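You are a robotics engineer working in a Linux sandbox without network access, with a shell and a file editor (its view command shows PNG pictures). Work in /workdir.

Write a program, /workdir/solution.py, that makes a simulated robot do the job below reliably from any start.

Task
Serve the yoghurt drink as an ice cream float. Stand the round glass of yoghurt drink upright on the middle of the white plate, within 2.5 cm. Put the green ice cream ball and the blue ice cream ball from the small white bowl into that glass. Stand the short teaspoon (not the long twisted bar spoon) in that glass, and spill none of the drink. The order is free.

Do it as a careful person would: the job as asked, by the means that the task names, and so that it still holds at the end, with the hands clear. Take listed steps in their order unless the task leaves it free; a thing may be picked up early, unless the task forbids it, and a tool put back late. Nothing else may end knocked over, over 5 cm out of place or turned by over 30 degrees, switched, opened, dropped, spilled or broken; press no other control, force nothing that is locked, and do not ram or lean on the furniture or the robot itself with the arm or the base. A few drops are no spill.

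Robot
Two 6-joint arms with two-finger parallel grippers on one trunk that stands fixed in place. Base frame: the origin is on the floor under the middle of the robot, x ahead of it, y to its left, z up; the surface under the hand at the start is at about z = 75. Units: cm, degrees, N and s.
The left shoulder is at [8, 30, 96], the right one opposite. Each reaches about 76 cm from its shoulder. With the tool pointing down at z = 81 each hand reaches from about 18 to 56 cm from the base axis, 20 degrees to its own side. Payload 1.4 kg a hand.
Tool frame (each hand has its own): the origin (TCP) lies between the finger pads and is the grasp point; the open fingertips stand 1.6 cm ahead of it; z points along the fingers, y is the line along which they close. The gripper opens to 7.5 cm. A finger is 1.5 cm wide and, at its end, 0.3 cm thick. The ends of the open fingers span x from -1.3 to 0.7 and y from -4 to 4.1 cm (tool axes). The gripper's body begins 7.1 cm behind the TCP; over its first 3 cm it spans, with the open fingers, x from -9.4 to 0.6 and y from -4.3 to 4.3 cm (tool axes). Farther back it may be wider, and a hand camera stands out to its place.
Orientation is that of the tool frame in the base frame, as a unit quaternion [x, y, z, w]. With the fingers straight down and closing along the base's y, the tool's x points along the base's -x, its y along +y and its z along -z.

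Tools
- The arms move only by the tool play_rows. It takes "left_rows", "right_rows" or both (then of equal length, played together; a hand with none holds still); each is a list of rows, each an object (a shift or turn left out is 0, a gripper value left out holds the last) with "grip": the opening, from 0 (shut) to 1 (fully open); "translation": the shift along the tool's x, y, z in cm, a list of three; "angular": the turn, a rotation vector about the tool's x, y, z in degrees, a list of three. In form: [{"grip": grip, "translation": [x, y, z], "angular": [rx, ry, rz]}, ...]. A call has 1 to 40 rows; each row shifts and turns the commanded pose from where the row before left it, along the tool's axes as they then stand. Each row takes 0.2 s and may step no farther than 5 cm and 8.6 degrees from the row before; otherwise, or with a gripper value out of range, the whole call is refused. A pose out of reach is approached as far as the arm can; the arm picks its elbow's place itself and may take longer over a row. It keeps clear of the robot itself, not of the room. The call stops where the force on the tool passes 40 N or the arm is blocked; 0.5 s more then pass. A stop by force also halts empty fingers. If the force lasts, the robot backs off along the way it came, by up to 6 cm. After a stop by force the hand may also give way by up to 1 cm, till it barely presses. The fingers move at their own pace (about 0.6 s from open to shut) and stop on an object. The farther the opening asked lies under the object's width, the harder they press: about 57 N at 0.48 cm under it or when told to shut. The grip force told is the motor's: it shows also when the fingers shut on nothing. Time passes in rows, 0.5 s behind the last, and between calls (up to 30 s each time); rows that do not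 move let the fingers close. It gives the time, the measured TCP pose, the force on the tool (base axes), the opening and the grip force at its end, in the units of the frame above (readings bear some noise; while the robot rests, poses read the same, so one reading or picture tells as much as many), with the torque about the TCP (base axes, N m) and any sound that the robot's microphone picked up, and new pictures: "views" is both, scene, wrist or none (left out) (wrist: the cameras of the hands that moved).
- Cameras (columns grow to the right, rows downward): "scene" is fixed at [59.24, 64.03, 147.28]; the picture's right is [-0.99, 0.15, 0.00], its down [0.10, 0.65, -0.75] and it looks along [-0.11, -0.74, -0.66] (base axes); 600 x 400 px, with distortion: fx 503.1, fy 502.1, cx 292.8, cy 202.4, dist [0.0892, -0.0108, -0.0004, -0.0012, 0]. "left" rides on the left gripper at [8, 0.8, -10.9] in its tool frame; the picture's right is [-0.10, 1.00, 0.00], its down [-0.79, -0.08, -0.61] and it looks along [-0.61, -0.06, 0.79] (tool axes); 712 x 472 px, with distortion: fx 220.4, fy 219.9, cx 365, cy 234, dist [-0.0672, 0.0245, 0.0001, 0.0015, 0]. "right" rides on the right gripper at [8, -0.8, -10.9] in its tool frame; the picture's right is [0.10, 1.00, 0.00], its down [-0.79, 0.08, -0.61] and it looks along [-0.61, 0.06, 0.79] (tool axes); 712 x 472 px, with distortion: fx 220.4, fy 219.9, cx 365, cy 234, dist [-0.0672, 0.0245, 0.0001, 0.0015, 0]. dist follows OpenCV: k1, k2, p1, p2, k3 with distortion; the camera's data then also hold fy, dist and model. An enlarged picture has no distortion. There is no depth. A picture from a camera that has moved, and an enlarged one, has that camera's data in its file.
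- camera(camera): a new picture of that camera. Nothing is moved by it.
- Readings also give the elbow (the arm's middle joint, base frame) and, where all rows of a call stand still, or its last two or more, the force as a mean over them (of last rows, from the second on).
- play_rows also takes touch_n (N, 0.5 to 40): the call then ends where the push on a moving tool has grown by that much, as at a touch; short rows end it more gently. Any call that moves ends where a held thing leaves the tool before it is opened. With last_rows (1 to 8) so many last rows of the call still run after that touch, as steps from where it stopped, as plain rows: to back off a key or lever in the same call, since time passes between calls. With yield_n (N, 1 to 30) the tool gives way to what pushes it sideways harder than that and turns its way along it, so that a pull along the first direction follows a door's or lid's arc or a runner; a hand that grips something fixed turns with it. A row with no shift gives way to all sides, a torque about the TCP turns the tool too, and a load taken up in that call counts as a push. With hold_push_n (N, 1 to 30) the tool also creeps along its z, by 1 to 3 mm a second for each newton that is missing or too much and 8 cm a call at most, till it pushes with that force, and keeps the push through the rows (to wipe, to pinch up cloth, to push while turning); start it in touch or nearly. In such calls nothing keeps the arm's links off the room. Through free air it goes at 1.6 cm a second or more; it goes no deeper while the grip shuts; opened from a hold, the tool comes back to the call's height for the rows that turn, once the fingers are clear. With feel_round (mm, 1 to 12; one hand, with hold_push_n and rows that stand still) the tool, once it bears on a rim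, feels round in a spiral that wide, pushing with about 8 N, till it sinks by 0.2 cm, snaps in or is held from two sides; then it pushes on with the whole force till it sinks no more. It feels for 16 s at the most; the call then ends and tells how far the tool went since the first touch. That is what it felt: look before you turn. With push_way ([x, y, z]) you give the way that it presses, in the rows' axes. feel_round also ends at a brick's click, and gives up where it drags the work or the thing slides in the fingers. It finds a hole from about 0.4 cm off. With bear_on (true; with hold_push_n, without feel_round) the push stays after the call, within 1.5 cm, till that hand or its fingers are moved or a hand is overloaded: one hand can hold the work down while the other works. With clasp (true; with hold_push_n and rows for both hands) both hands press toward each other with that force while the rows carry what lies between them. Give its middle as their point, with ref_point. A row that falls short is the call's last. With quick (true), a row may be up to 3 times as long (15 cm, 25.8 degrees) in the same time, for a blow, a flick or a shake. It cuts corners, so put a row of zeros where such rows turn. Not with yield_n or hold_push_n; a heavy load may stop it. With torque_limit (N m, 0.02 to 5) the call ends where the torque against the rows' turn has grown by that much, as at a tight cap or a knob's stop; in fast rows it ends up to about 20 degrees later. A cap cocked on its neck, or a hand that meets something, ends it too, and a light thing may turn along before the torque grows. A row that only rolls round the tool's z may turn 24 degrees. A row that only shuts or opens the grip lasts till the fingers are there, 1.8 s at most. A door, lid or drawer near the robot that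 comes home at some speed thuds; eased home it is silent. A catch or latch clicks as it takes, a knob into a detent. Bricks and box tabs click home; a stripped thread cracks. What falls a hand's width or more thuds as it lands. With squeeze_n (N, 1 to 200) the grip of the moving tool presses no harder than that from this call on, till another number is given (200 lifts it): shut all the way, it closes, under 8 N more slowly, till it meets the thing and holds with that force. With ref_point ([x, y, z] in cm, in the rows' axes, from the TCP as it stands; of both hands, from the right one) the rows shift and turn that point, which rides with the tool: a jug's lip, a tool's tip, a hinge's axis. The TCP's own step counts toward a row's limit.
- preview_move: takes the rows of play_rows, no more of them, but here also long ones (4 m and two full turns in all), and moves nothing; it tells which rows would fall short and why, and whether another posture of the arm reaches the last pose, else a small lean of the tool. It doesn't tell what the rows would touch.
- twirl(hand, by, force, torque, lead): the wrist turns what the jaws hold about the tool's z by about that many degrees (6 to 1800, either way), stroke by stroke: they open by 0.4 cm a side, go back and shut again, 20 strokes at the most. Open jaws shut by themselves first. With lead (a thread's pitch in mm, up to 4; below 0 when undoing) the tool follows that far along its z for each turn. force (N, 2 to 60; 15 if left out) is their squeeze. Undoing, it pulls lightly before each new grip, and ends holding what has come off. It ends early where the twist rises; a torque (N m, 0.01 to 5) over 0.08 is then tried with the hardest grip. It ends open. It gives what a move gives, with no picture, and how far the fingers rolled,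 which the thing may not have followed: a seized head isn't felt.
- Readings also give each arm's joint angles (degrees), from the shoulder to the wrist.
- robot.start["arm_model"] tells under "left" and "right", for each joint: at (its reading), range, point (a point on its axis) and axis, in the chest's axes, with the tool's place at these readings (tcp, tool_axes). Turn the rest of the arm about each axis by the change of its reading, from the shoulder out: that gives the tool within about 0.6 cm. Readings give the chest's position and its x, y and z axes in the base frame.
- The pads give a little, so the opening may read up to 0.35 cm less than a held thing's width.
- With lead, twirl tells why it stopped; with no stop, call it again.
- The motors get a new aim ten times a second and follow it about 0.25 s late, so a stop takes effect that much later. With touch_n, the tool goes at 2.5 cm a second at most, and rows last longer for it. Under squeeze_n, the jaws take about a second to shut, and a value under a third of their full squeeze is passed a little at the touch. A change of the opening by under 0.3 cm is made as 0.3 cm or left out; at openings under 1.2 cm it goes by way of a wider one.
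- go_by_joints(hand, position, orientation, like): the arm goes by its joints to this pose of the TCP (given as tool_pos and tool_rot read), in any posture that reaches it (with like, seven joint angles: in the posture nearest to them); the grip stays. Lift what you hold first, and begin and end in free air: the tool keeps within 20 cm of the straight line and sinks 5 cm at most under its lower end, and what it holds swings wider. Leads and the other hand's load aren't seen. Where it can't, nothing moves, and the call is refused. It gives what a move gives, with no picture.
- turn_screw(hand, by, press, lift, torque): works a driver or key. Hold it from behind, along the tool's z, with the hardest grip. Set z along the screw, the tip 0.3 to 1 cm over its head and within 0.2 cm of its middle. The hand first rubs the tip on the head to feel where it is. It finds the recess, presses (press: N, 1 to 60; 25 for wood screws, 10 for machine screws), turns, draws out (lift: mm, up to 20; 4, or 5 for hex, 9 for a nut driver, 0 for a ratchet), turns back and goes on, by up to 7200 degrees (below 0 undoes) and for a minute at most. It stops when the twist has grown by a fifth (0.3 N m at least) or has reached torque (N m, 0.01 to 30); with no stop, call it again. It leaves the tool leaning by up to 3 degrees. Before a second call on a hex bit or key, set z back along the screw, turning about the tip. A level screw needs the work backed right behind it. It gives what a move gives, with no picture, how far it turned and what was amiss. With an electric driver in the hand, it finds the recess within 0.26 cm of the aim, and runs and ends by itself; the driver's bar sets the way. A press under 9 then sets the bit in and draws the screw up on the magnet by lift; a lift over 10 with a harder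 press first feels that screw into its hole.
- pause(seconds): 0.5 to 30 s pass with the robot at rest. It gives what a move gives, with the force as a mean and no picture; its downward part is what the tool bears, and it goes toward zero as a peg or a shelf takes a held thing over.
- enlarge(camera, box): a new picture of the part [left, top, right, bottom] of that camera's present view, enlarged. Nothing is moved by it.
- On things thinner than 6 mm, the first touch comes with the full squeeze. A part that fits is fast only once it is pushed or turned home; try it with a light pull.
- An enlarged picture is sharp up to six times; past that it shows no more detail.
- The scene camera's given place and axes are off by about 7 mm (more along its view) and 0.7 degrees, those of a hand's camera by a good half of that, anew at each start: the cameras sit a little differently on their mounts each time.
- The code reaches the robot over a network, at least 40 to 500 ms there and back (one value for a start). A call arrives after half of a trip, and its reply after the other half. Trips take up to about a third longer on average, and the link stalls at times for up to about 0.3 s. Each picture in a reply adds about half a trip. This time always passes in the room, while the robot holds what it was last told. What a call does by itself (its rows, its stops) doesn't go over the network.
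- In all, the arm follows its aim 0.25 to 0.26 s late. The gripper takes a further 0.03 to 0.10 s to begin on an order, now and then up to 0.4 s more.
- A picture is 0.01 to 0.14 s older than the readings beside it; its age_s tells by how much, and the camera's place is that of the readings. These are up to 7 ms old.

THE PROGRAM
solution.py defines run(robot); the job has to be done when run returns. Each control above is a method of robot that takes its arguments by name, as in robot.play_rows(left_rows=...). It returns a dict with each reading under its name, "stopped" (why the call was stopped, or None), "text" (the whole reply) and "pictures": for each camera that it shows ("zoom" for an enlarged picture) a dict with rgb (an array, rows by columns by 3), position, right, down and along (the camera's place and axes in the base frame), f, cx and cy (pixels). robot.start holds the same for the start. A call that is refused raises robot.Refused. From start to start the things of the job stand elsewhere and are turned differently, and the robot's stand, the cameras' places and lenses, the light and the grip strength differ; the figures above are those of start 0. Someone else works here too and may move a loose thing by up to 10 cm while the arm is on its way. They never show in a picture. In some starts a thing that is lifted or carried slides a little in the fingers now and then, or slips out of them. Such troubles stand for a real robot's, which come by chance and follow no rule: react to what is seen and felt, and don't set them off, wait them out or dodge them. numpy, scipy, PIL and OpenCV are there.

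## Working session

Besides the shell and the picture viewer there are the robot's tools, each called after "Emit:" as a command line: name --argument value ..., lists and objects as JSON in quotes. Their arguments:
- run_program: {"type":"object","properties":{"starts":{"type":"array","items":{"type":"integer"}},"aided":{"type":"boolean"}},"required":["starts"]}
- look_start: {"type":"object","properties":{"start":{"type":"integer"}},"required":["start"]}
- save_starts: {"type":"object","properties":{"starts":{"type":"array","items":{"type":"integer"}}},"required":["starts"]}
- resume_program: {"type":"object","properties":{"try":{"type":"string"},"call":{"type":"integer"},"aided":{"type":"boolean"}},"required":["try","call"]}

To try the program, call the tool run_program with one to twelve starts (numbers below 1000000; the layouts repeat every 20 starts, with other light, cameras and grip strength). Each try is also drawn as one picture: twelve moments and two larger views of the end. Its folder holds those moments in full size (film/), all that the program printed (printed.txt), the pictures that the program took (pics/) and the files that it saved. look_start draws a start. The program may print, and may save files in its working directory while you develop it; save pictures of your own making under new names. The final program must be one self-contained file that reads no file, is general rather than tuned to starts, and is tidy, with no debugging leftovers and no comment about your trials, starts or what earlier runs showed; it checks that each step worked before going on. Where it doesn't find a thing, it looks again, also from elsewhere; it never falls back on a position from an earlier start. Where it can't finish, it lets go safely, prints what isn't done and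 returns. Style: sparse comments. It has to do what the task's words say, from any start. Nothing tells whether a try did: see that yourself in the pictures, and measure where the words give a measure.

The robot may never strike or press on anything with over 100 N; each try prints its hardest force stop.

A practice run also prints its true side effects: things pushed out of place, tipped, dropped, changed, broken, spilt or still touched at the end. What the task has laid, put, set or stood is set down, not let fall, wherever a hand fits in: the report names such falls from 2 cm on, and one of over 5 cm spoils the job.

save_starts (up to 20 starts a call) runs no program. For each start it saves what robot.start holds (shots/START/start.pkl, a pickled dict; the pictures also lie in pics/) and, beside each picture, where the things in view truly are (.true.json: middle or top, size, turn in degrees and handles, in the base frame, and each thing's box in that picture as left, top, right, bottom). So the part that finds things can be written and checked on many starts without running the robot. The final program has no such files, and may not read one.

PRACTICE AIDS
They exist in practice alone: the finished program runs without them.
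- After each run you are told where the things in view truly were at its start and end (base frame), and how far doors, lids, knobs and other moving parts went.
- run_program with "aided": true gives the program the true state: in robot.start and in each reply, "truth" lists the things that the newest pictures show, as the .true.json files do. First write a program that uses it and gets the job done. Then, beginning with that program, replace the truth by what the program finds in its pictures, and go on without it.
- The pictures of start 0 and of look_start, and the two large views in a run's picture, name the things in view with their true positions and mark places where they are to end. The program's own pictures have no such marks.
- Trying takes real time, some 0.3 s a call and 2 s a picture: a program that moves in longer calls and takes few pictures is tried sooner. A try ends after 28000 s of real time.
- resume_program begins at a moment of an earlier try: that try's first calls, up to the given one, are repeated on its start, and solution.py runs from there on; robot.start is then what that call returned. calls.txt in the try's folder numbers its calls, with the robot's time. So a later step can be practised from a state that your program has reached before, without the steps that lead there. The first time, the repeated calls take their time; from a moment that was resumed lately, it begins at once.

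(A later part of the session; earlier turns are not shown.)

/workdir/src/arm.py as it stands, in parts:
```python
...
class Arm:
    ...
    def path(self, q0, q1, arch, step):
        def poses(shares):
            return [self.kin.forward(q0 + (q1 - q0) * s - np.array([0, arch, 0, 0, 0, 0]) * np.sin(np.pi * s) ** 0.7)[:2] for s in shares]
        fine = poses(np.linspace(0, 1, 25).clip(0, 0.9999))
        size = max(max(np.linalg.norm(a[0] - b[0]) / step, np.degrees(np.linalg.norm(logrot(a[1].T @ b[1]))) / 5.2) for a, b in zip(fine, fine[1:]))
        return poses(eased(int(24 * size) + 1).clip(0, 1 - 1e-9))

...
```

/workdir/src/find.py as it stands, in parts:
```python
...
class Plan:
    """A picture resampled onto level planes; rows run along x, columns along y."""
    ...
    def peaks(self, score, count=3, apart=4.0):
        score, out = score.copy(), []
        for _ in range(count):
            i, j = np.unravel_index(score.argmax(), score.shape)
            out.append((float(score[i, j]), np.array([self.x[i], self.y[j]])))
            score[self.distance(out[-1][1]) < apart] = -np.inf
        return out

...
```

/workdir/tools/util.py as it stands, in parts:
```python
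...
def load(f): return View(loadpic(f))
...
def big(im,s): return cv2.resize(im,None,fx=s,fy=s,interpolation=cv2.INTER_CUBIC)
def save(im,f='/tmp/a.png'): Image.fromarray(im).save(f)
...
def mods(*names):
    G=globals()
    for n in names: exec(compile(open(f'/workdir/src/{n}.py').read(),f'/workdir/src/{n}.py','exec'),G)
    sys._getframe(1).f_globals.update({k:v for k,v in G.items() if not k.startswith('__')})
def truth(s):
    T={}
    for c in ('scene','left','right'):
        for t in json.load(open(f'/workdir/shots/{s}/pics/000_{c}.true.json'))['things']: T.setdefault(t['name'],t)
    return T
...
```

```bash
cd /workdir && cat src/job.py
```

```text
SHAPES = {'plate': plate_outline, 'bowl': bowl_outline, 'glass': glass_outline}
LIKELY = {'plate': 0.48, 'bowl': 0.42, 'glass': 0.5}
SURE = {'plate': 0.64, 'bowl': 0.52, 'glass': 0.58}
GLASS_GRIP_H = 7.25
SPOON_GRIP, SPOON_OPENING, TIP_CORNER = 3.9, 3.2, np.array([-0.6, 0, 1.6])
SPOON_DROOP, TRIES = 4, 7
GLASS_SQUEEZE, SPOON_SQUEEZE = 35, 12


def turn_by(degrees):
    return rotvec(np.radians(degrees) * UP)


def apart(a, b):
    return np.linalg.norm(flat(a - b))


class HeldGlass:
    """The glass's foot and axis in the tool frame, and the hand's unread tilt."""

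    def __init__(self, arm, look, foot):
        self.arm, self.origin = arm, foot
        self.note(look, foot)
        self.unread = look.tool.T @ arm.R

    def note(self, look, foot):
        self.foot, self.axis = look.tool.T @ (foot - look.tcp), look.tool.T @ UP

    def follow(self, look):
        tilt = np.cross(look.tool @ self.axis, UP)[:2]
        foot, tilt, score = look.measure(glass_outline, look.tcp + look.tilted(tilt).tool @ self.foot, 0.8, tilt)
        log_fit(look, 'glass', foot, tilt, score)  #D
        if score > LIKELY['glass']:
            self.note(look.tilted(tilt), foot)
            log('held', self.foot, self.axis)  #D

    def upright(self, yaw):
        """For a heading of the hand: its orientation as read, and the way from it to the foot."""
        R = rotvec(np.cross(self.arm.R @ self.axis, UP)) @ self.arm.R
        R = turn_by(yaw - heading((R @ self.unread)[:, 2])) @ R
        return R @ self.unread, R @ self.foot


class SpoonGrasp(NamedTuple):
    """along counts from the spoon's middle toward its bowl; with sense 1 the bowl is on the camera's side."""
    arm: Arm
    along: float
    slant: float
    sense: int = 1
    bank: float = 0

    def pose(self, centre, way):
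        c, s = np.cos(np.radians(self.slant)), np.sin(np.radians(self.slant))
        x, z = c * self.sense * way + s * UP, s * self.sense * way - c * UP
        R = rotvec(np.radians(self.bank) * way) @ np.c_[x, np.cross(z, x), z]
        return centre + self.along * way - R @ TIP_CORNER, R

    def sights(self):
        """The heights above the grasp from which the camera shows the whole spoon."""
        spoon = np.zeros(3), np.array([1.0, 0, 0])
        p, R = self.pose(*spoon)
        return [rise for rise in (3.5, 5, 6.5, 8) if self.arm.lens.sees((spoon_points(*spoon) - p - rise * UP) @ R, 45).all()]


class HeldSpoon:
    """The gripped point and the spoon's tip, in the tool frame."""

    def __init__(self, grasp):
        slant = np.radians(grasp.slant + SPOON_DROOP)
        self.grasp, self.arm, self.grip = grasp, grasp.arm, TIP_CORNER + [0.2, 0, -0.45]
        self.tip = self.grip + (SPOON_L / 2 - grasp.along) * np.array([grasp.sense * np.cos(slant), 0, np.sin(slant)])
        self.doubts = itertools.cycle((9, -18, 9))

    @property
    def axis(self):
        return unit(self.tip - self.grip)

    def ends(self):
        return np.array([self.tip - SPOON_L * self.axis, self.tip])

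    def drooped(self, degrees):
        return self.grip + rotvec([0, -np.radians(degrees), 0]) @ (self.tip - self.grip)

    def fit(self, look, droop):
        """The score and the tip of the spoon's bowl, sought from a guess at how far it has drooped."""
        tip = self.drooped(droop)
        for reach in (0.8, 0.4):
            way = look.tool @ unit(tip - self.grip)
            scoop, _, score = look.measure(scoop_outline(way, look.tool[:, 1]), look.tcp + look.tool @ tip - 2 * way, reach, height=reach, lean=0.01)
            scoop = look.tool.T @ (scoop - look.tcp)
            tip = scoop + 2 * unit(scoop - self.grip)
        return score - 0.02 * np.linalg.norm(tip - self.tip), tip

    def look(self):
        """Measures the spoon in a new picture, unless it is held edge on. Gives the picture with the spoon left out."""
        look = self.arm.look()
        if self.arm.width > 0.45:
            score, tip = max((self.fit(look, droop) for droop in (-9, 0, 9, 18)), key=lambda fit: fit[0])
            log('scoop', round(score, 2), tip, 'was', self.tip)  #D
            if score > 0.6:
                self.tip = tip
        tip, way = look.tcp + look.tool @ self.tip, look.tool @ self.axis
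        rim = scoop_outline(1.15 * way, 1.25 * look.tool[:, 1])(None)[:, :3]
        return look.hiding(tip - 2.1 * way + rim).hiding(tip - np.outer([4, 4, 12, 12], way) + np.outer([.5, -.5, .6, -.6], look.tool[:, 1]))


class Job:
    def __init__(self, robot):
        self.robot, self.room = robot, Room()
        self.arms = [Arm(robot, 'right'), Arm(robot, 'left')]
        self.scene_error = np.zeros(3)
        self.last_seen, self.tried = {}, {name: [] for name in (*BALLS, 'spoon')}
        self.brought, self.done, self.changed = set(), set(), False
        self.sides = itertools.cycle([(37, 35), (27, -35), (7, 50), (45, -10)])

    def take(self, arm):
        for other in self.arms:
            if other is not arm:
                other.park()
        return arm

    def travel(self, arm, p, R, load=None, grip=None, step=3.0):
        q = arm.solve(p, R)
        if q is None:
            raise Trouble('a place is out of reach')
        body, options = hand_points(arm.width), {} if grip is None else {'grip': grip, 'squeeze_n': 200}
        self.take(arm).swing(q, body if load is None else np.vstack([body, load]), step, **options)

    def bring(self, arm):
        """Only from here on may the hand's load end up in its place."""
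        self.brought.add(arm.held)
        self.changed = True

    def deliver(self, arm, action, put_back=None):
        """Tries action for as long as the hand has its load; failing that, puts the load back."""
        name = arm.held
        for attempt in [action] * 3 + [put_back or (lambda: self.put_back(arm))] * 2:
            try:
                return attempt()
            except Trouble as trouble:
                print(f'{TITLES[name]} is not there yet: {trouble}')
                log('trouble', trouble)  #D
                if not (arm.held and arm.holds(name)):
                    arm.held, self.last_seen[name] = None, flat(arm.p) + TABLE * UP
                    return None
        with contextlib.suppress(Trouble):
            arm.lower(arm.p, TABLE, step=0.8)
        arm.release(1.5)

    def put_back(self, arm):
        p, R = arm.took
        arm.rise(22 if arm.held == 'spoon' else 13)
        self.travel(arm, p + 9 * UP, R)
        arm.reach(p + 1.5 * UP, step=0.8)
        arm.lower(p, p[2] - 0.5)
        arm.relax()
        arm.release(1.2)

    # Finding things

    def scene(self):
        return View(self.robot.camera(camera='scene')['pictures']['scene'])

    def overviews(self):
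        """The counter from the fixed camera, then from the hands, turned several ways."""
        for arm in self.arms:
            arm.park()
        yield self.scene()
        for turn in (35, 0, 65):
            for arm in self.arms:
                self.take(arm).fold(turn)
                yield arm.look()

    def guesses(self, name):
        """Places that may hold a thing, each with whether it clearly does."""
        for view in self.overviews():
            by_hand = isinstance(view, Look)
            plan = Plan(view, cell=0.3 if by_hand and name in SHAPES else 0.2)
            if name == 'spoon':
                peaks = [(score - 0.05, centre[:2]) for score, centre, _ in plan.spoons()][:2]
            else:
                peaks = plan.peaks(1.5 * plan.ball(name, TABLE + BALL_R + 0.4) if name in BALLS else getattr(plan, name)(), 2, 6.0)
            for value, xy in peaks:
                log('guess', name, round(value, 2), xy, rel(name, xy))  #D
                if value > 0.4:
                    yield np.r_[xy, TABLE] - (0 if by_hand else self.scene_error), value > 0.55

    def vantage(self, target, distance, height, steepest, aside, arms):
        """An arm and a pose from which its camera shows target, if need be from beyond the platform's edge."""
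        arms = [arm for arm in self.arms if arm.held] or arms or self.arms
        arms = sorted(arms, key=lambda a: np.linalg.norm(target - a.base) + (12 if a.parked else 0))
        for past, pitch, arm in itertools.product((min(PLATFORM[1, 0] + 6, target[0] + 1), -np.inf), range(steepest, 60, 10), arms):
            for turn in (aside, 0, 25, -25, 50, -50, 75, -75):
                R = tool_frame(heading(target - arm.base) + turn, pitch)
                p = target - distance * R[:, 2]
                p[2] = max(p[2], TABLE + max(height, 22 if arm.held == 'spoon' else 18.5 if 'spoon' in self.brought else 0))
                sight = p + R @ arm.mount['p'] - target
                if (target[0] + sight[0] * (PLATFORM[1, 2] - target[2]) / sight[2] > past
                        and self.room.clearance(p + hand_points(OPEN) @ R.T, ('clutter',)) > 2.5 and arm.solve(p, R) is not None):
                    return arm, p, R
        return None

    def looks(self, places, name=None, distance=17, steepest=12, aside=0, arms=None):
        """Each of the places, then of the guesses at name, with an arm and its picture. Over a doubtful place the hand stays high."""
        for place, clear in itertools.chain(((place, True) for place in places), self.guesses(name) if name else ()):
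            found = self.vantage(place, distance if clear else 26, 14 if clear else 26, steepest, aside, arms)
            if found:
                arm, p, R = found
                self.travel(arm, p, R, grip=None if arm.held else OPEN)
                yield place, arm, arm.look()

    def measure(self, look, name, reaches, near=None, **options):
        """Updates where a round thing is. Gives the look with its tilt mended, or None."""
        fits = []
        for reach in reaches:
            foot, tilt, score = look.measure(SHAPES[name], self.room.at[name] if near is None else near, reach, **options)
            log_fit(look, name, foot, tilt, score)  #D
            if score > LIKELY[name] and -2.5 < foot[2] - TABLE < 3.5:
                fits.append((score, foot, tilt))
                if score > SURE[name]:
                    break
        if not fits:
            return None
        _, self.room.at[name], tilt = max(fits, key=lambda fit: fit[0])
        return look.tilted(tilt)

    def find(self, name, steepest=12, aside=0):
        """Brings a hand's camera over a round thing and measures it."""
        known = [self.room.at[name]] if name in self.room.at else []
        for place, arm, look in self.looks(known, name, 15 if name == 'bowl' else 17, steepest, aside):
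            look = self.measure(look, name, (2.0, 5.0), near=flat(place) + (TABLE + 0.5) * UP)
            if look:
                return arm, look
        self.room.at.pop(name, None)
        raise Missing(f'{TITLES[name]} was not found')

    def where(self, name):
        if name not in self.room.at:
            self.find(name)
        return self.room.at[name]

    def survey(self):
        for arm in self.arms:
            arm.park()
        plan = Plan(self.scene())
        for name in SHAPES:
            value, xy = plan.peaks(getattr(plan, name)(), 1)[0]
            log('survey', name, round(value, 2), xy, rel(name, xy))  #D
            if value > 0.5:
                self.room.at[name] = np.r_[xy, TABLE]
        seen = self.room.at.get('plate')
        self.find('plate')
        if seen is not None and apart(seen, self.room.at['plate']) < 5:
            self.scene_error = flat(seen - self.room.at['plate'])
            for name in set(self.room.at) - {'plate'}:
                self.room.at[name] = self.room.at[name] - self.scene_error

    # The glass

    def glass_grasp(self, foot):
        """The arm and the steepest side grasp that reach the glass with some way to spare."""
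        for spare, pitch in [(1.6, pitch) for pitch in range(45, 66, 3)] + [(0.7, pitch) for pitch in range(63, 73, 3)] + [(-0.5, 72)]:
            for arm in sorted(self.arms, key=lambda a: np.linalg.norm(foot - a.base)):
                for turn in (0, 15, -15, 30, -30, 45, -45):
                    R = tool_frame(heading(foot - arm.base) + turn, pitch)
                    p, ahead = foot + (GLASS_GRIP_H + 0.65 / np.sin(np.radians(pitch))) * UP, unit(flat(R[:, 2]))
                    way = np.array([p - back * R[:, 2] + hand_points(OPEN) @ R.T for back in (0, 4, 8)])
                    if self.room.clearance(way, ('glass', 'plate')).min() > 1.5 and all(
                            arm.solve(p + d, R) is not None for d in (spare * ahead, (spare - 1) * ahead + 6 * UP, 2 * UP - 12 * R[:, 2])):
                        return arm, R, p - foot
        raise Trouble('the glass is out of reach')

    def grasp_glass(self):
        foot = self.where('glass')
        arm, R, grip = self.glass_grasp(foot)
        self.travel(arm, foot + grip - 12 * R[:, 2] + 2 * UP, R, grip=OPEN)
        for back, reach, leeway in ((6.5, 2.0, 5.0), (3.0, 1.0, 2.0), (0.0, 0.7, 1.5), (0.0, 0.5, 1.5)):
            if not self.measure(arm.look(), 'glass', (reach, 5.0)):
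                arm.rise(15)
                self.find('glass')
                raise Trouble('the glass was not where it had been seen')
            if apart(self.room.at['glass'], foot) > leeway:
                raise Trouble('the glass has moved')
            foot = self.room.at['glass']
            if np.linalg.norm(foot + grip - back * R[:, 2] - arm.p) > 0.3:
                arm.reach(foot + grip - back * R[:, 2], step=1.5 if back else 0.6, within=0.5 if back else 0.2)
        arm.seize('glass', GLASS_SQUEEZE)
        self.bring(arm)
        look = self.measure(arm.look(), 'glass', (0.5, 1.5))
        if not look:
            self.release_glass(arm)
            raise Trouble('the glass does not show in the hand')
        return HeldGlass(arm, look, self.room.at.pop('glass'))

    def release_glass(self, arm):
        arm.release(OPEN)
        arm.shift(2.5 * UP - 1.0 * unit(flat(arm.R[:, 2])), step=0.6)
        arm.shift(5 * UP - 3.0 * unit(flat(arm.R[:, 2])))

    def glass_route(self, glass, spot):
        """The heading and the height with which the held glass gets to spot most freely."""
        arm, choices = glass.arm, []
        now = heading(arm.R[:, 2])
        level, hang = glass.upright(now)
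        body = np.vstack([hand_points(arm.width) @ level.T, hang + glass_points()])
        for turn in heading(spot - arm.base) - now + np.array([0, -10, 10, -20, 20, -30, 30, -45, 45, -60, 60]):
            end = spot - turn_by(turn) @ hang
            if all(arm.solve(end + rise * UP, turn_by(turn) @ level) is not None for rise in (0, 3)):
                gap = self.room.clearance(end + body @ turn_by(turn).T, ('plate',))
                choices.append((min(gap, 3.5) - 0.02 * len(choices), turn, end))
        if not choices:
            raise Trouble('its place is out of reach')
        gap, turn, end = max(choices, key=lambda choice: choice[0])
        lowest = max(spot[2], glass.origin[2] + PLATE_FLOOR * (apart(arm.p, end) > 12)) - hang[2] + 2.6
< truncated lines 317-467 >
... look:
                for name in set(BALLS) & set(self.room.at):
                    self.room.at[name] = self.room.at[name] + self.room.at['bowl'] - bowl
                self.spot_balls_in_bowl(look, least)
        elif not self.spot_ball(look, colour, ball, leeway, height=0.6):
            look = None
        if not look or apart(self.room.at[colour], ball) > leeway:
            raise Trouble(f'{TITLES[colour]} is not where it was')
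        return self.room.at[colour] - look.tool @ BALL_IN_HAND

    def pick_ball(self, colour):
        in_bowl = self.find_ball(colour)
        arm, R = self.ball_grasp(colour)
        self.travel(arm, self.room.at[colour] - R @ BALL_IN_HAND + 10 * UP, R, grip=BALL_OPENING)
        self.tried[colour].append(R)
        arm.shift(self.track_ball(arm, colour, in_bowl, 1.5, 4.0, 0.4) + 3.2 * UP - arm.p, step=1.2)
        goal = self.track_ball(arm, colour, in_bowl, 0.8, 1.5, 0.58)
        arm.shift(goal + 1.6 * UP - arm.p, step=0.5)
        arm.lower(goal, goal[2] + 0.85, step=0.3)
        log('at ball', arm.p - goal)  #D
        if arm.p[2] > goal[2] + 1.3 or apart(arm.p, goal) > 0.8:
            raise Trouble(f'the fingers did not get round {TITLES[colour]}')
        arm.grip(BALL_CAGE, wait=1)
        if arm.lower(arm.p, goal[2] + (0.2 if in_bowl else -1.0), step=0.25):
            arm.shift(0.6 * (arm.p[2] - arm.aim[2]) * UP)
        log('at ball', arm.p - goal)  #D
        arm.pinch(colour)
        del self.room.at[colour]
        return arm

    def drop_ball(self, arm):
        arm.rise()
        top = self.where('glass') + 9.2 * UP
        for pitch in (17, 24, 31, 38, 45):
            R = tool_frame(heading(top - arm.base), pitch)
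            spot = unit(flat(R[:, 2])) * (pitch - 15) * 0.035 - R @ BALL_IN_HAND
            if all(arm.solve(top + spot + R[:, 2] * 2 + rise * UP, R) is not None for rise in (0, 7)):
                break
        self.bring(arm)
        self.travel(arm, top + spot + (8 if 'spoon' in self.brought else 5) * UP, R, step=1.5)
        for rise, reach, leeway in ((1.8, 2.0, 4.0), (-1.7, 0.7, 1.5)):
            self.face_glass(arm, arm.look(), reach, leeway)
            log_truth(arm.held)  #D
            arm.reach(self.room.at['glass'] + spot + (9.2 + rise) * UP, step=0.7, within=0.3)
        self.face_glass(arm, arm.look(), 0.5, 1.5)
        log_truth(arm.held)  #D
        miss = arm.p - self.room.at['glass'] - spot
        if apart(miss, 0) > 1.3 or miss[2] > 9.2:
            raise Trouble('it did not get into the mouth of the glass')
        arm.release(0.8)
        arm.shift(7 * UP, step=0.8)

    def add_ball(self, colour):
        arm = self.pick_ball(colour)
        self.deliver(arm, lambda: self.drop_ball(arm))

    # The spoon

    def spot_spoon(self, look, near, reach, least, headings=range(0, 360, 6)):
        plan = Plan.around(look, near, reach + 11, 0.125)
        for score, centre, way in plan.spoons(near[2], headings, plan.distance(near) < reach):
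            log_spoon(look, centre, heading(way), score)  #D
            if score > least:
                self.last_seen['spoon'] = centre
                return centre, way
        return None

    def find_spoon(self):
        known = [self.last_seen.pop('spoon')] if 'spoon' in self.last_seen else []
        for place, arm, look in self.looks(known, 'spoon'):
            spoon = self.spot_spoon(look, place, 13, 0.48)
            if spoon:
                beyond = spoon[0] + 14 * unit(flat(spoon[0] - arm.base))
                self.room.map_clutter([look] + [found[2] for found in self.looks([beyond], None, 20, 22, arms=[arm])], *spoon)
                log_clutter(self.room)  #D
                return spoon
        raise Missing('the teaspoon was not found')

    def spoon_grasps(self, turning):
        """Grasps by the handle's end to stand the spoon, or nearer its middle to lay it down better."""
        arms = sorted(self.arms, key=lambda a: a.parked)
        grasps = [SpoonGrasp(arm, -SPOON_GRIP, slant) for slant in (25, 20, 15, 10) for arm in arms]
        if turning:
            holds = ((-1, 0), (-SPOON_GRIP, 0), (-1, 11), (-1, -11), (-1, 18), (-1, -18))
            grasps = [SpoonGrasp(arm, along, slant, sense, bank) for along, bank in holds
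                      for slant in (0, -12, 12, -24, 24) for arm in arms for sense in (1, -1)]
        return [grasp for grasp in grasps if grasp.sights()]

    def hand_fits(self, grasp, spoon, spare):
        (p, R), hand = grasp.pose(*spoon), hand_points(SPOON_OPENING)
        out = unit(flat(p - grasp.arm.base))
        return (self.room.clearance(p + hand[hand[:, 2] < -2] @ R.T) > 1.2 + spare
                and all(grasp.arm.solve(p + d, R) is not None for d in (spare * out - UP, spare * out + 11 * UP, -spare * out)))

    def spoon_entry(self, grasp):
        """The hand's orientation with the held spoon standing in the glass."""
        arm, foot, choices = grasp.arm, self.where('glass'), []
        for lean in (13, 18, 22):
            for turn in (0, 15, -15, 30, -30, 45, -45, 60, -60):
                pitch = 90 - grasp.slant - SPOON_DROOP - lean
                R = tool_frame(heading(foot - arm.base) + turn, pitch)
                p, back = foot + 11 * UP, -unit(flat(R[:, 2]))
                gap = self.room.clearance(p + hand_points(SPOON_OPENING) @ R.T, ('glass', 'clutter'))
                if gap > 1.8 and all(arm.solve(p + d, R) is not None for d in (-UP, 13 * UP, 13 * UP + 8 * back)):
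                    choices.append((min(gap, 4) - abs(turn) / 60 - abs(pitch - 48) / 10, R))
        return max(choices, key=lambda choice: choice[0])[1] if choices else None

    def better_place(self, grasp, spoon, spare):
        """Where grasp can lay the spoon so that it can then be taken by the handle's end."""
        enders = [g for g in self.spoon_grasps(False) if g.slant >= 20 and self.spoon_entry(g) is not None]
        moves = [(turn, np.array([x, y, 0])) for turn in range(-160, 161, 20) for x in (-8, -4, 0, 4, 8, 12) for y in (-8, -4, 0, 4, 8)]
        for turn, by in sorted(moves, key=lambda move: abs(move[0]) / 15 + np.linalg.norm(move[1]))[1:]:
            centre, way = spoon[0] + by, turn_by(turn) @ spoon[1]
            carried = [(spoon[0] + share * by + 4 * UP, turn_by(share * turn) @ spoon[1]) for share in (1 / 3, 2 / 3)]
            if (self.room.clearance(spoon_points(centre + 0.5 * UP, way)) > 3 and self.hand_fits(grasp, (centre, way), spare + 0.5)
                    and all(self.room.clearance(spoon_points(*pose)) > 1.5 and self.hand_fits(grasp, pose, spare) for pose in carried)
                    and any(all(self.hand_fits(g, (centre, turn_by(k) @ way), 1.5) for k in (-9, 9)) for g in enders)):
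                return centre, way
        return None

    def track_spoon(self, arm, spoon, reach, turn):
        seen = self.spot_spoon(arm.look(), spoon[0], reach, 0.38, heading(spoon[1]) + np.linspace(-turn, turn, 17))
        if not seen:
            raise Trouble('the teaspoon is not where it was')
        self.room.shift_clutter(seen[0] - spoon[0])
        return seen

    def hover_over_spoon(self, spoon):
        """Brings a hand over the spoon. Gives the grasp, the spoon as seen from there, and where to lay it if need be."""
        def serves(grasp, turning, spare):
            if not self.hand_fits(grasp, spoon, spare):
                return None
            return self.better_place(grasp, spoon, spare) if turning else self.spoon_entry(grasp)
        for turning in (False, True):
            for grasp in sorted(self.spoon_grasps(turning), key=self.tried['spoon'].count):
                if self.tried['spoon'].count(grasp) < 2 and serves(grasp, turning, 0.6) is not None:
                    p, R = grasp.pose(*spoon)
                    self.travel(grasp.arm, p + 10 * UP, R, grip=SPOON_OPENING)
                    spoon = self.track_spoon(grasp.arm, spoon, 5.5, 20)
                    use = serves(grasp, turning, 0.2)
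                    log('spoon plan', grasp.arm.side, grasp[1:], turning, use if turning else use is not None)  #D
                    if use is not None:
                        return grasp, spoon, use if turning else None
        raise Trouble('the teaspoon is out of reach')

    def pick_spoon(self, grasp, spoon):
        arm = grasp.arm
        for rise in (grasp.sights()[0], 1.5):
            p, R = grasp.pose(*spoon)
            arm.shift(p + (rise + self.room.ground(p) - TABLE) * UP - arm.p, R, step=1.0)
            if rise > 2:
                spoon = self.track_spoon(arm, spoon, 1.8, 8)
        arm.lower(p, p[2] - 2.0)
        log('spoon touch', arm.p - p)  #D
        if arm.p[2] > p[2] + self.room.ground(p) - TABLE + 3.0:
            raise Trouble('the fingers did not get down to the teaspoon')
        arm.seize('spoon', SPOON_SQUEEZE)
        arm.ease()
        return HeldSpoon(grasp)

    def lift_spoon(self, held, height):
        """Draws it out from under the robot's platform first."""
        arm = held.arm
        under = PLATFORM[1, 0] + 2.5 - (arm.p + held.ends() @ arm.R.T)[:, 0].min()
        if under > 0 and arm.p[2] < PLATFORM[1, 2]:
            arm.took = arm.took[0] + [under, 0, 0], arm.took[1]
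            arm.shift([under, 0, 2.0], step=0.8)
        arm.rise(height)

    def lay_spoon(self, held, place):
        arm, (p, R) = held.arm, held.grasp.pose(*place)
        self.lift_spoon(held, 6.0)
        arm.shift(p + 4 * UP - arm.p, R, turn=5.0)
        arm.shift(-2 * UP, step=1.0)
        arm.lower(p, p[2] - 2.0)
        arm.relax()
        arm.release(SPOON_OPENING)
        self.last_seen['spoon'] = place[0]
        arm.rise()

    def stand_spoon(self, held):
        arm, entry = held.arm, self.spoon_entry(held.grasp)
        self.lift_spoon(held, 14 if arm.R[2, 2] < -0.85 else 24)
        if entry is None:
            raise Trouble('the glass is out of reach')
        back = -unit(flat(entry[:, 2]))
        self.bring(arm)
        self.travel(arm, self.room.at['glass'] + 11.5 * UP + 8 * back - entry @ held.tip, entry, load=held.ends(), step=2.0)
        for behind, reach, leeway in ((4.0, 2.0, 4.0), (0.2, 1.0, 1.5)):
            look = self.face_glass(arm, held.look(), reach, leeway)
            log_truth('spoon')  #D
            goal = self.room.at['glass'] + behind * back - look.tool @ held.tip
            arm.reach(goal + 11.0 * UP, step=1.0, within=0.3)
        if arm.lower(goal, goal[2] + 7.2, step=0.7):
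            held.tip = held.drooped(next(held.doubts))
            raise Trouble('it met the rim')
        look = self.face_glass(arm, held.look(), 0.7, 1.5)
        log_truth('spoon')  #D
        goal = self.room.at['glass'] + 0.9 * back - look.tool @ held.tip
        if apart(goal, arm.p) > 2.8:
            raise Trouble('it is not in the mouth of the glass')
        arm.shift(goal + 2.6 * UP - arm.p, step=0.5)
        arm.lower(goal, goal[2] + 0.4, step=0.45, gently=True)
        log('spoon in', arm.p - goal)  #D
        if arm.p[2] > goal[2] + 3.0:
            raise Trouble('it did not reach the bottom')
        arm.look()  #D
        log_truth('spoon')  #D
        arm.release(2.3)
        arm.shift(2.5 * back + 3.5 * UP, step=0.7)
        arm.shift(2 * back + (TABLE + 19 - arm.p[2]) * UP)

    def add_spoon(self):
        for _ in range(2):
            grasp, spoon, place = self.hover_over_spoon(self.find_spoon())
            self.tried['spoon'].append(grasp)
            held = self.pick_spoon(grasp, spoon)
            self.tried['spoon'].clear()
            if place is None:
                return self.deliver(held.arm, lambda: self.stand_spoon(held))
            self.deliver(held.arm, lambda: self.lay_spoon(held, place))

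    # The whole job

    def inspect(self):
        """Looks at the glass, from up to three sides, and notes what is where it belongs."""
        offsets = []
        self.done.discard('glass')
        for steepest, aside in ((17, 0), next(self.sides), next(self.sides)):
            arm, look = self.find('glass', steepest, aside)
            foot = self.room.at['glass']
            log('afloat', [round(look.afloat(colour, foot), 2) for colour in BALLS], sorted(self.brought))  #D
            self.done |= {colour for colour in BALLS if colour in self.brought and look.afloat(colour, foot) > 0.3}
            if 'spoon' in self.brought - self.done:
                near = arm.close_up(look, foot + np.vstack([circle(2, 4.5, 12), circle(14, 5, 12)])[:, :3])
                keep(near, name='near', foot=foot, tilt=(0, 0), score=1, px=near.project(foot + glass_points()))  #D
                log('handle', round(near.handle(foot), 2))  #D
                if near.handle(foot) > 0.08:
                    self.done.add('spoon')
            if self.measure(look.hiding(foot + glass_points()), 'plate', (1.5, 4.0), near=foot - PLATE_FLOOR * UP, height=0.4, lean=1.0):
                offsets.append(apart(foot, self.room.at['plate']))
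                log('off the middle', foot - self.room.at['plate'])  #D
            if offsets and np.mean(offsets) < (1.5 if len(offsets) == 1 else 1.9):
                self.done.add('glass')
            if self.done >= self.brought:
                break
        if not offsets:
            self.room.at.pop('plate', None)

    def attempt(self, step, *args):
        """Gives the number of tries that it counts for."""
        cost = 1
        try:
            step(*args)
        except Trouble as trouble:
            print(f'trying again: {trouble}')
            log('trouble', trouble)  #D
            if isinstance(trouble, Missing):
                cost, self.changed = 3, bool(self.brought)
        for arm in self.arms:
            try:
                arm.rise()
            except Trouble as trouble:
                print(trouble)
        return cost

    def serve(self):
        """Gives the things that did not get to their places."""
        steps = {'glass': (self.place_glass,), 'green': (self.add_ball, 'green'), 'blue': (self.add_ball, 'blue'), 'spoon': (self.add_spoon,)}
        tries = dict.fromkeys(steps, 0)
        self.attempt(self.survey)
        while True:
            left = [name for name in steps if name not in self.done and tries[name] < TRIES and (name == 'glass' or 'glass' in self.room.at)]
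            if not left:
                return [name for name in steps if name not in self.done]
            name = min(set(left) & set(BALLS), key=lambda colour: (tries[colour], BALLS.index(colour))) if left[0] in BALLS else left[0]
            tries[name] += self.attempt(*steps[name])
            if self.changed:
                self.attempt(self.inspect)
                self.changed = False


def run(robot):
    robot = Spy(robot)  #D
    job = Job(robot)
    left = job.serve()
    for arm in job.arms:
        job.attempt(arm.park)
    for name in left:
        print(f'not done: {TITLES[name]} is not seen', 'on the middle of the plate' if name == 'glass' else 'in the glass')
    robot.done()  #D
```

```bash
cd /workdir && sed -n 312,472p src/job.py
```

```text
                choices.append((min(gap, 3.5) - 0.02 * len(choices), turn, end))
        if not choices:
            raise Trouble('its place is out of reach')
        gap, turn, end = max(choices, key=lambda choice: choice[0])
        lowest = max(spot[2], glass.origin[2] + PLATE_FLOOR * (apart(arm.p, end) > 12)) - hang[2] + 2.6
        for height in lowest + np.arange(0, 10, 0.8):
            way = [flat(arm.p + s * (end - arm.p)) + height * UP + body @ turn_by(s * turn).T for s in np.linspace(0, 1, 25)]
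            if self.room.clearance(np.array(way), ('plate',)).min() > min(1.5, gap):
                break
        return now + turn, height

    def step_glass(self, glass, by, yaw, step):
        """Moves the laden hand by what the readings call for, since its sag changes on the way."""
        arm = glass.arm
        arm.shift(by, glass.upright(yaw)[0] @ arm.R.T @ arm.aim_R, step=step, turn=2.0)

    def carry_glass(self, glass, to_plate):
        arm = glass.arm
        for _ in range(16):
            look = arm.look()
            glass.follow(look)
            spot = self.room.at['plate'] + PLATE_FLOOR * UP if to_plate else glass.origin
            foot = arm.p + arm.R @ glass.unread.T @ glass.foot
            if to_plate and apart(foot, spot) < 3.5:
                tilt = arm.R @ logrot(glass.unread.T)
                look = look.hiding(arm.p + arm.R @ glass.foot + glass_points() @ rotvec(np.cross(UP, arm.R @ glass.axis)).T)
                look = self.measure(look, 'plate', (1.5, 5.0), tilt=tilt[:2], lean=3.0)
                if not look:
                    self.place_from_scene('plate')
                    continue
                if np.linalg.norm(logrot(look.tool @ glass.unread @ arm.R.T)) > np.radians(4):
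                    glass.unread = look.tool.T @ arm.R
                spot = self.room.at['plate'] + PLATE_FLOOR * UP
            yaw, height = self.glass_route(glass, spot)
            goal = spot - glass.upright(yaw)[1]
            if apart(goal, arm.p) < 1.3 and abs(yaw - heading(arm.R[:, 2])) < 12:
                return self.set_glass_down(glass, spot)
            now, here = heading(arm.R[:, 2]), arm.p - 0.5 * unit(flat(arm.R[:, 2]))
            for _ in range(7):
                if arm.p[2] < height - 0.5:
                    self.step_glass(glass, (flat(here) + height * UP - arm.p).clip(-1, [1, 1, 2.5]), now, 0.5)
            share = 1 / np.ceil(apart(goal, arm.p) / 10)
            self.step_glass(glass, share * flat(goal - arm.p) + (height - arm.p[2]) * UP, now + share * (yaw - now), 1.2)
        raise Trouble('it did not come to its place')

    def place_from_scene(self, name):
        plan = Plan(self.scene())
        value, xy = plan.peaks(getattr(plan, name)(), 1)[0]
        spot = np.r_[xy, self.room.at[name][2]] - self.scene_error
        if value < 0.4 or apart(spot, self.room.at[name]) < 2:
            raise Trouble(f'{TITLES[name]} does not show')
        self.room.at[name] = spot

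    def set_glass_down(self, glass, spot):
        """Aims short by the arm's sideways sag, which springs back as the glass is set down."""
        arm, yaw = glass.arm, heading(glass.arm.R[:, 2])
        goal = spot - glass.upright(yaw)[1] + 0.8 * flat(arm.p - arm.aim).clip(-1, 1)
        self.step_glass(glass, flat(goal - arm.p), yaw, 0.5)
        touched = arm.lower(goal, goal[2] - 1.5)
        log('set down', touched, arm.p - goal)  #D
        if not touched or arm.p[2] > goal[2] + 1.5:
            raise Trouble('it did not come to stand')
        self.room.at['glass'] = spot
        self.release_glass(arm)

    def place_glass(self):
        self.where('plate')
        glass = self.grasp_glass()
        self.deliver(glass.arm, lambda: self.carry_glass(glass, True), lambda: self.carry_glass(glass, False))
        if 'glass' not in self.room.at:
            self.room.at['glass'] = self.last_seen.get('glass', glass.origin)
            glass.arm.release(OPEN)

    def face_glass(self, arm, look, reach, leeway):
        """Measures the glass from a hand that brings something."""
        foot = self.room.at['glass']
        look = self.measure(look, 'glass', (reach, 5.0))
        if not look:
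            arm.rise(24 if arm.held == 'spoon' else 15)
            self.find('glass')
        if not look or apart(self.room.at['glass'], foot) > leeway:
            raise Trouble('the glass has moved')
        return look

    # The balls

    def spot_ball(self, look, colour, near, reach, height=0.1, least=0.4):
        """Measures a ball near a place, if it shows; height tells how well its level is known."""
        plan = Plan.around(look, near, reach + 5, 0.1 if reach < 8 else 0.15)
        score = plan.ball(colour, near[2]) * (plan.distance(near) < reach)
        if 'glass' in self.room.at:
            score *= plan.distance(look.on_plane(look.project(self.room.at['glass'] + DRINK_H * UP), near[2])) > DRINK_R
        value, xy = plan.peaks(score, 1)[0]
        centre, _, score = look.measure(ball_outline(colour), np.r_[xy, near[2]], 0.2 + height, height=height, lean=0.01)
        log_fit(look, colour, centre, (0, 0), score, value)  #D
        if value > 0.15 and score > least:
            self.room.at[colour] = centre
            return True
        return False

    def spot_balls_in_bowl(self, look, least=0.4):
        for colour in BALLS:
            if colour not in self.done:
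                self.spot_ball(look, colour, self.room.at['bowl'] + (BOWL_FLOOR + BALL_R) * UP, 4.0, least=least)

    def find_ball(self, colour):
        """Tells whether it lies in the bowl."""
        def elsewhere(places, name=None):
            for place, _, look in self.looks(places, name):
                if self.spot_ball(look, colour, flat(place) + (TABLE + BALL_R + 0.8) * UP, 16, height=0.8):
                    self.last_seen[colour] = flat(self.room.at[colour]) + TABLE * UP
                    return apart(self.room.at[colour], self.room.at.get('bowl', 0)) > BOWL_R
            return False
        for name in BALLS:
            self.room.at.pop(name, None)
        if colour in self.last_seen and elsewhere([self.last_seen.pop(colour)]):
            return False
        self.room.at.pop(colour, None)
        for steepest, aside in ((12, 0), (2, 40), (22, -40)):
            self.spot_balls_in_bowl(self.find('bowl', steepest, aside)[1])
            if colour in self.room.at:
                return True
        if elsewhere([self.room.at[name] for name in ('glass', 'bowl') if name in self.room.at], colour):
            return False
        raise Missing(f'{TITLES[colour]} was not found')

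    def ball_grasp(self, colour):
        """The arm and the orientation whose fingers get round the ball most freely, unlike those that failed."""
        ball = self.room.at[colour]
        frames = np.array([(turn, pitch, roll) for pitch in range(0, 46, 5) for turn in (range(-180, 180, 15) if pitch else [0])
                           for roll in range(-180, 180, 10) if np.sin(np.radians(pitch)) * abs(np.sin(np.radians(roll))) < 0.25])
        turn, pitch, roll = frames.T
        awkward = np.abs((turn - roll + 180) % 360 - 180) / 600 + pitch * (1 - np.cos(np.radians(turn))) / 150 + (pitch - 15).clip(0) / 50
        wide, caged = (hand_points(width) - BALL_IN_HAND for width in (BALL_OPENING, BALL_CAGE))
        choices = []
        for arm in self.arms:
            Rs = np.array([tool_frame(heading(ball - arm.base) + frame[0], *frame[1:]) for frame in frames])
            above, there = ball + 0.6 * UP + wide @ Rs.transpose(0, 2, 1), ball + caged @ Rs.transpose(0, 2, 1)
            near = np.minimum(*(self.room.clearance(pts, (colour, 'clutter')) for pts in (above, there + 0.15 * UP)))
            far = self.room.clearance(there[:, caged[:, 2] < -5], set(self.room.at) - {'glass'} | {'clutter'})
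            value = 1.5 * np.minimum(near, 0.5) + 0.5 * np.minimum(far - 2.5, 0) - 2 * np.abs(Rs[:, 2, 1]) - awkward - 0.3 * arm.parked
            for R in self.tried[colour]:
                value -= 0.7 * (np.einsum('nij,ij->n', Rs, R) > 1 + 2 * np.cos(np.radians(25)))
            choices += [(value[k], arm, Rs[k]) for k in np.flatnonzero((near > -1.0) & (far > 0.5))]
        for value, arm, R in sorted(choices, key=lambda choice: -choice[0]):
            if all(arm.solve(ball - R @ BALL_IN_HAND + rise * UP + 0.7 * R[:, 2], R) is not None for rise in (0, 11)):
                log('ball grasp', arm.side, round(value, 2), 'z', R[:, 2], 'x', R[:, 0], 'tilt', round(R[2, 1], 2))  #D
                return arm, R
        raise Trouble(f'{TITLES[colour]} is out of reach')

    def track_ball(self, arm, colour, in_bowl, reach, leeway, least):
        """The hand's place for gripping the ball. One that shows less clearly than least is placed by the bowl."""
        ball, bowl, look = self.room.at[colour], self.room.at.get('bowl'), arm.look()
        if in_bowl:
            look = self.measure(look, 'bowl', (reach, 5.0), height=0.4 * reach)
            if look:
                for name in set(BALLS) & set(self.room.at):
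                    self.room.at[name] = self.room.at[name] + self.room.at['bowl'] - bowl
                self.spot_balls_in_bowl(look, least)
        elif not self.spot_ball(look, colour, ball, leeway, height=0.6):
            look = None
```

```bash
cd /workdir && ls runs/040_start114 runs/040_start114/pics; cat runs/040_start114/printed.txt; cut -c1-160 runs/040_start114/calls.txt | head -80; cat tools/show.py; cat tools/util.py
```

```text
runs/040_start114:
calls.txt
film
film.png
pics
printed.txt
solution.py

runs/040_start114/pics:
000_left.json
000_left.png
000_right.json
000_right.png
000_scene.json
000_scene.png
005_scene.json
005_scene.png
006_scene.json
006_scene.png
008_right.json
008_right.png
011_right.json
011_right.png
013_right.json
013_right.png
016_right.json
016_right.png
018_right.json
018_right.png
020_right.json
020_right.png
023_right.json
023_right.png
024_right.json
024_right.png
032_right.json
032_right.png
034_right.json
034_right.png
037_right.json
037_right.png
039_right.json
039_right.png
042_right.json
042_right.png
063_right.json
063_right.png
106_scene.json
106_scene.png
110_right.json
110_right.png
116_left.json
116_left.png
121_right.json
121_right.png
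126_left.json
126_left.png
129_left.json
129_left.png
131_left.json
131_left.png
133_left.json
133_left.png
150_left.json
150_left.png
154_left.json
154_left.png
165_left.json
165_left.png
173_left.json
173_left.png
174_zoom.json
174_zoom.png
trying again: the left arm halted: stopped in row 13 (left hand): the force on the tool passed its limit at 40 N (the readings are from after the stop); the commanded pose is now the measured one
trying again: the left hand met something
trying again: the left hand met something
trying again: the left hand met something
trying again: the left hand met something
trying again: the left hand met something
trying again: the left hand met something
trying again: the left hand met something
trying again: the left hand met something
trying again: the left hand met something
trying again: the left hand met something
trying again: the left hand met something
trying again: the left hand met something
trying again: the left hand met something
not done: the green ball is not seen in the glass
not done: the blue ball is not seen in the glass
1 1.8 s play_rows
2 5.4 s play_rows
3 8.0 s play_rows
4 8.1 s camera
5 8.6 s camera
6 12.7 s play_rows
7 12.8 s camera
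8 14.5 s play_rows
9 14.6 s camera
10 18.9 s play_rows
11 19.0 s camera
12 21.2 s play_rows
13 21.3 s camera
14 23.1 s play_rows
15 23.2 s camera
16 25.7 s play_rows
17 25.8 s camera
18 28.4 s play_rows
19 28.5 s camera
20 29.1 s camera
21 31.5 s play_rows
22 33.4 s play_rows
23 35.3 s play_rows
24 36.3 s play_rows
25 38.5 s play_rows
26 38.6 s camera
27 41.5 s play_rows
28 41.6 s camera
29 44.4 s play_rows
30 44.5 s camera
31 47.4 s play_rows
32 47.6 s camera
33 50.5 s play_rows
34 50.6 s camera
35 52.7 s play_rows
36 53.7 s play_rows
37 54.8 s play_rows
38 55.8 s play_rows
39 57.0 s play_rows
40 58.1 s play_rows
41 59.1 s play_rows
42 60.1 s play_rows
43 61.1 s play_rows
44 62.2 s play_rows
45 63.2 s play_rows
46 64.2 s play_rows
47 66.7 s play_rows
48 68.3 s play_rows
49 69.7 s play_rows
50 72.5 s play_rows
51 72.6 s camera
52 75.7 s play_rows
53 80.3 s play_rows
54 82.1 s play_rows
55 85.4 s play_rows
56 87.0 s pause
57 88.3 s play_rows
58 89.7 s play_rows
59 91.0 s play_rows
60 92.6 s play_rows
61 94.0 s play_rows
62 95.6 s play_rows
63 96.8 s play_rows
64 98.4 s play_rows
65 99.8 s play_rows
66 101.4 s play_rows
67 102.6 s play_rows
68 104.2 s play_rows
69 105.7 s play_rows
70 107.3 s play_rows
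71 108.5 s play_rows
72 110.2 s play_rows
73 111.4 s play_rows
74 113.3 s play_rows
75 114.5 s play_rows
76 116.2 s play_rows
77 117.5 s play_rows
78 119.1 s play_rows
79 120.3 s play_rows
80 122.0 s play_rows
# show.py cols scale run:n,n,n ...   (draws fit outlines)
import sys; sys.path.insert(0,'/workdir/tools')
from util import *
cols,sc=int(sys.argv[1]),float(sys.argv[2]); ims=[]
for a in sys.argv[3:]:
    run,ns=a.split(':'); run=run.replace('_','_start'); P=pics_of(run)
    try: F=pickle.load(open(f'/workdir/runs/{run}/fits.pkl','rb'))
    except Exception: F=[]
    for n in ns.split(','):
        raw=n.endswith('r'); n=int(n.rstrip('r'))
        im=np.array(Image.open(P[n]).convert('RGB')); im=cv2.resize(im,None,fx=sc,fy=sc,interpolation=cv2.INTER_AREA if sc<1 else cv2.INTER_CUBIC)
        for f in F:
            if f['n']==n and not raw: dots(im,f['px'][::2 if len(f['px'])>40 else 1],(255,0,0) if f['score']>0.45 else (0,0,255),s=sc,r=1)
        c=np.zeros((int(472*sc),int(712*sc),3),np.uint8); h,w=min(im.shape[0],c.shape[0]),min(im.shape[1],c.shape[1]); c[:h,:w]=im[:h,:w]
        cv2.putText(c,f'{run[:3]}/{run[9:]} #{n}',(4,14),0,0.45,(255,255,0),1); ims.append(c)
while len(ims)%cols: ims.append(ims[0]*0)
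save(np.vstack([np.hstack(ims[i:i+cols]) for i in range(0,len(ims),cols)]))
import sys,json,pickle,glob,os
sys.path.insert(0,'/workdir/src')
import numpy as np,cv2
from PIL import Image
from base import *
np.set_printoptions(precision=2,suppress=True,linewidth=180)
def loadpic(f):
    f=f[:-4] if f.endswith('.png') else f
    d=json.load(open(f+'.json')); d['rgb']=np.array(Image.open(f+'.png').convert('RGB')); return d
def load(f): return View(loadpic(f))
def draw(im,px,col=(255,0,0),s=1,closed=False):
    px=(np.asarray(px)+0.5)*s-0.5
    cv2.polylines(im,[np.round(px*16).astype(np.int32).reshape(-1,1,2)],closed,col,1,cv2.LINE_AA,4)
def dots(im,px,col=(255,0,0),s=1,r=1):
    for p in np.asarray(px).reshape(-1,2):
        p=(p+0.5)*s-0.5
        if np.all(np.abs(p)<1e5): cv2.circle(im,(int(round(p[0])),int(round(p[1]))),r,col,-1)
def big(im,s): return cv2.resize(im,None,fx=s,fy=s,interpolation=cv2.INTER_CUBIC)
def save(im,f='/tmp/a.png'): Image.fromarray(im).save(f)
def circ(c,r,n=90):
    a=np.linspace(0,2*np.pi,n); return np.c_[c[0]+r*np.cos(a),c[1]+r*np.sin(a),np.full(n,c[2])]
def mods(*names):
    G=globals()
    for n in names: exec(compile(open(f'/workdir/src/{n}.py').read(),f'/workdir/src/{n}.py','exec'),G)
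    sys._getframe(1).f_globals.update({k:v for k,v in G.items() if not k.startswith('__')})
def truth(s):
    T={}
    for c in ('scene','left','right'):
        for t in json.load(open(f'/workdir/shots/{s}/pics/000_{c}.true.json'))['things']: T.setdefault(t['name'],t)
    return T
def pics_of(run):
    d=glob.glob(f'/workdir/runs/{run}')[0]
    ns=[int(l.split()[0].rstrip(':.')) for l in open(d+'/calls.txt') if l[:1].strip().isdigit() or l.strip()[:1].isdigit() if 'camera' in l or 'enlarge' in l]
    fs=sorted(f for f in glob.glob(d+'/pics/*.png') if not os.path.basename(f).startswith('000'))
    return dict(zip(ns,fs))
def look_of(run,n):
    run=run.replace('_','_start') if 'start' not in run else run
    F=[f for f in pickle.load(open(f'/workdir/runs/{run}/fits.pkl','rb')) if f['n']==n]; f=F[0]
    L=Look.__new__(Look); View.__init__(L,loadpic(pics_of(run)[n]))
    L.p,L.R,L.tool,L.tcp,L.width=f['p'],f['R'],f['tool'],f['tcp'],f['width']
    L.blurs={}
    h,w=f.get('shape',(472,712)); L.open=np.unpackbits(f['open'])[:h*w].reshape(h,w).astype(bool)
    return L,F
```

```bash
cd /workdir && cat > /tmp/s114.py <<'E'
import sys; sys.path.insert(0,'/workdir/tools')
from util import *
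mods('base','find')
for f in ('005_scene','006_scene','000_scene'):
    v=load('/workdir/runs/040_start114/pics/'+f)
    plan=Plan(v)
    print(f,v.p)
    for n in ('plate','bowl','glass'):
        print(n,[(round(a,2),b) for a,b in plan.peaks(getattr(plan,n)(),3)])
T=truth(14)
for k,t in T.items(): print(k,t['centre'],t.get('size'))
ims=[big(load('/workdir/runs/040_start114/pics/'+f).rgb,1.5) for f in ('000_scene','005_scene')]
save(np.hstack(ims))
E
python3 /tmp/s114.py
```

```text
005_scene [ 26.99 -73.97 140.21]
plate [(0.4, array([34.4, -5.2])), (0.35, array([37.4, -8.2])), (0.33, array([ 25.2, -24.6]))]
bowl [(0.52, array([70.4, 53. ])), (0.48, array([ 69.2, -14. ])), (0.44, array([75.2, 37.6]))]
glass [(1.27, array([ 70.6, -10.6])), (0.72, array([43.6, 28.4])), (0.66, array([44.8, 38.4]))]
006_scene [ 26.99 -73.97 140.21]
plate [(0.38, array([34.2, -5.2])), (0.37, array([37.4, -8.2])), (0.34, array([ 25.2, -24.6]))]
bowl [(0.52, array([70.4, 53. ])), (0.49, array([ 68.8, -13.8])), (0.43, array([75.2, 37.6]))]
glass [(1.29, array([ 70.6, -10.6])), (0.7, array([43.6, 28.4])), (0.66, array([61. , 52.4]))]
000_scene [ 26.99 -73.97 140.21]
plate [(1.06, array([28.4, -4.6])), (0.5, array([ 35. , -29.2])), (0.35, array([35.8, 49.2]))]
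bowl [(0.94, array([ 34.8, -28.8])), (0.55, array([37.8, 43.6])), (0.53, array([70.4, 53. ]))]
glass [(1.27, array([ 70.6, -10.6])), (0.63, array([61. , 52.4])), (0.51, array([62.2, 57.4]))]
round glass [70.2, -10.9, 79.6] [8.1, 8.0, 9.2]
side plate [27.4, -4.3, 76.0] [17.0, 16.7, 2.0]
green ice cream ball [33.0, -31.0, 76.7] [2.4, 2.4, 2.4]
blue ice cream ball [35.0, -27.0, 76.7] [2.4, 2.4, 2.4]
teaspoon [24.2, 15.3, 75.7] [14.0, 2.9, 1.4]Traceback (most recent call last):
  File "/tmp/s114.py", line 11, in <module>
    for k,t in T.items(): print(k,t['centre'],t.get('size'))
                                  ~^^^^^^^^^^
KeyError: 'centre'
```

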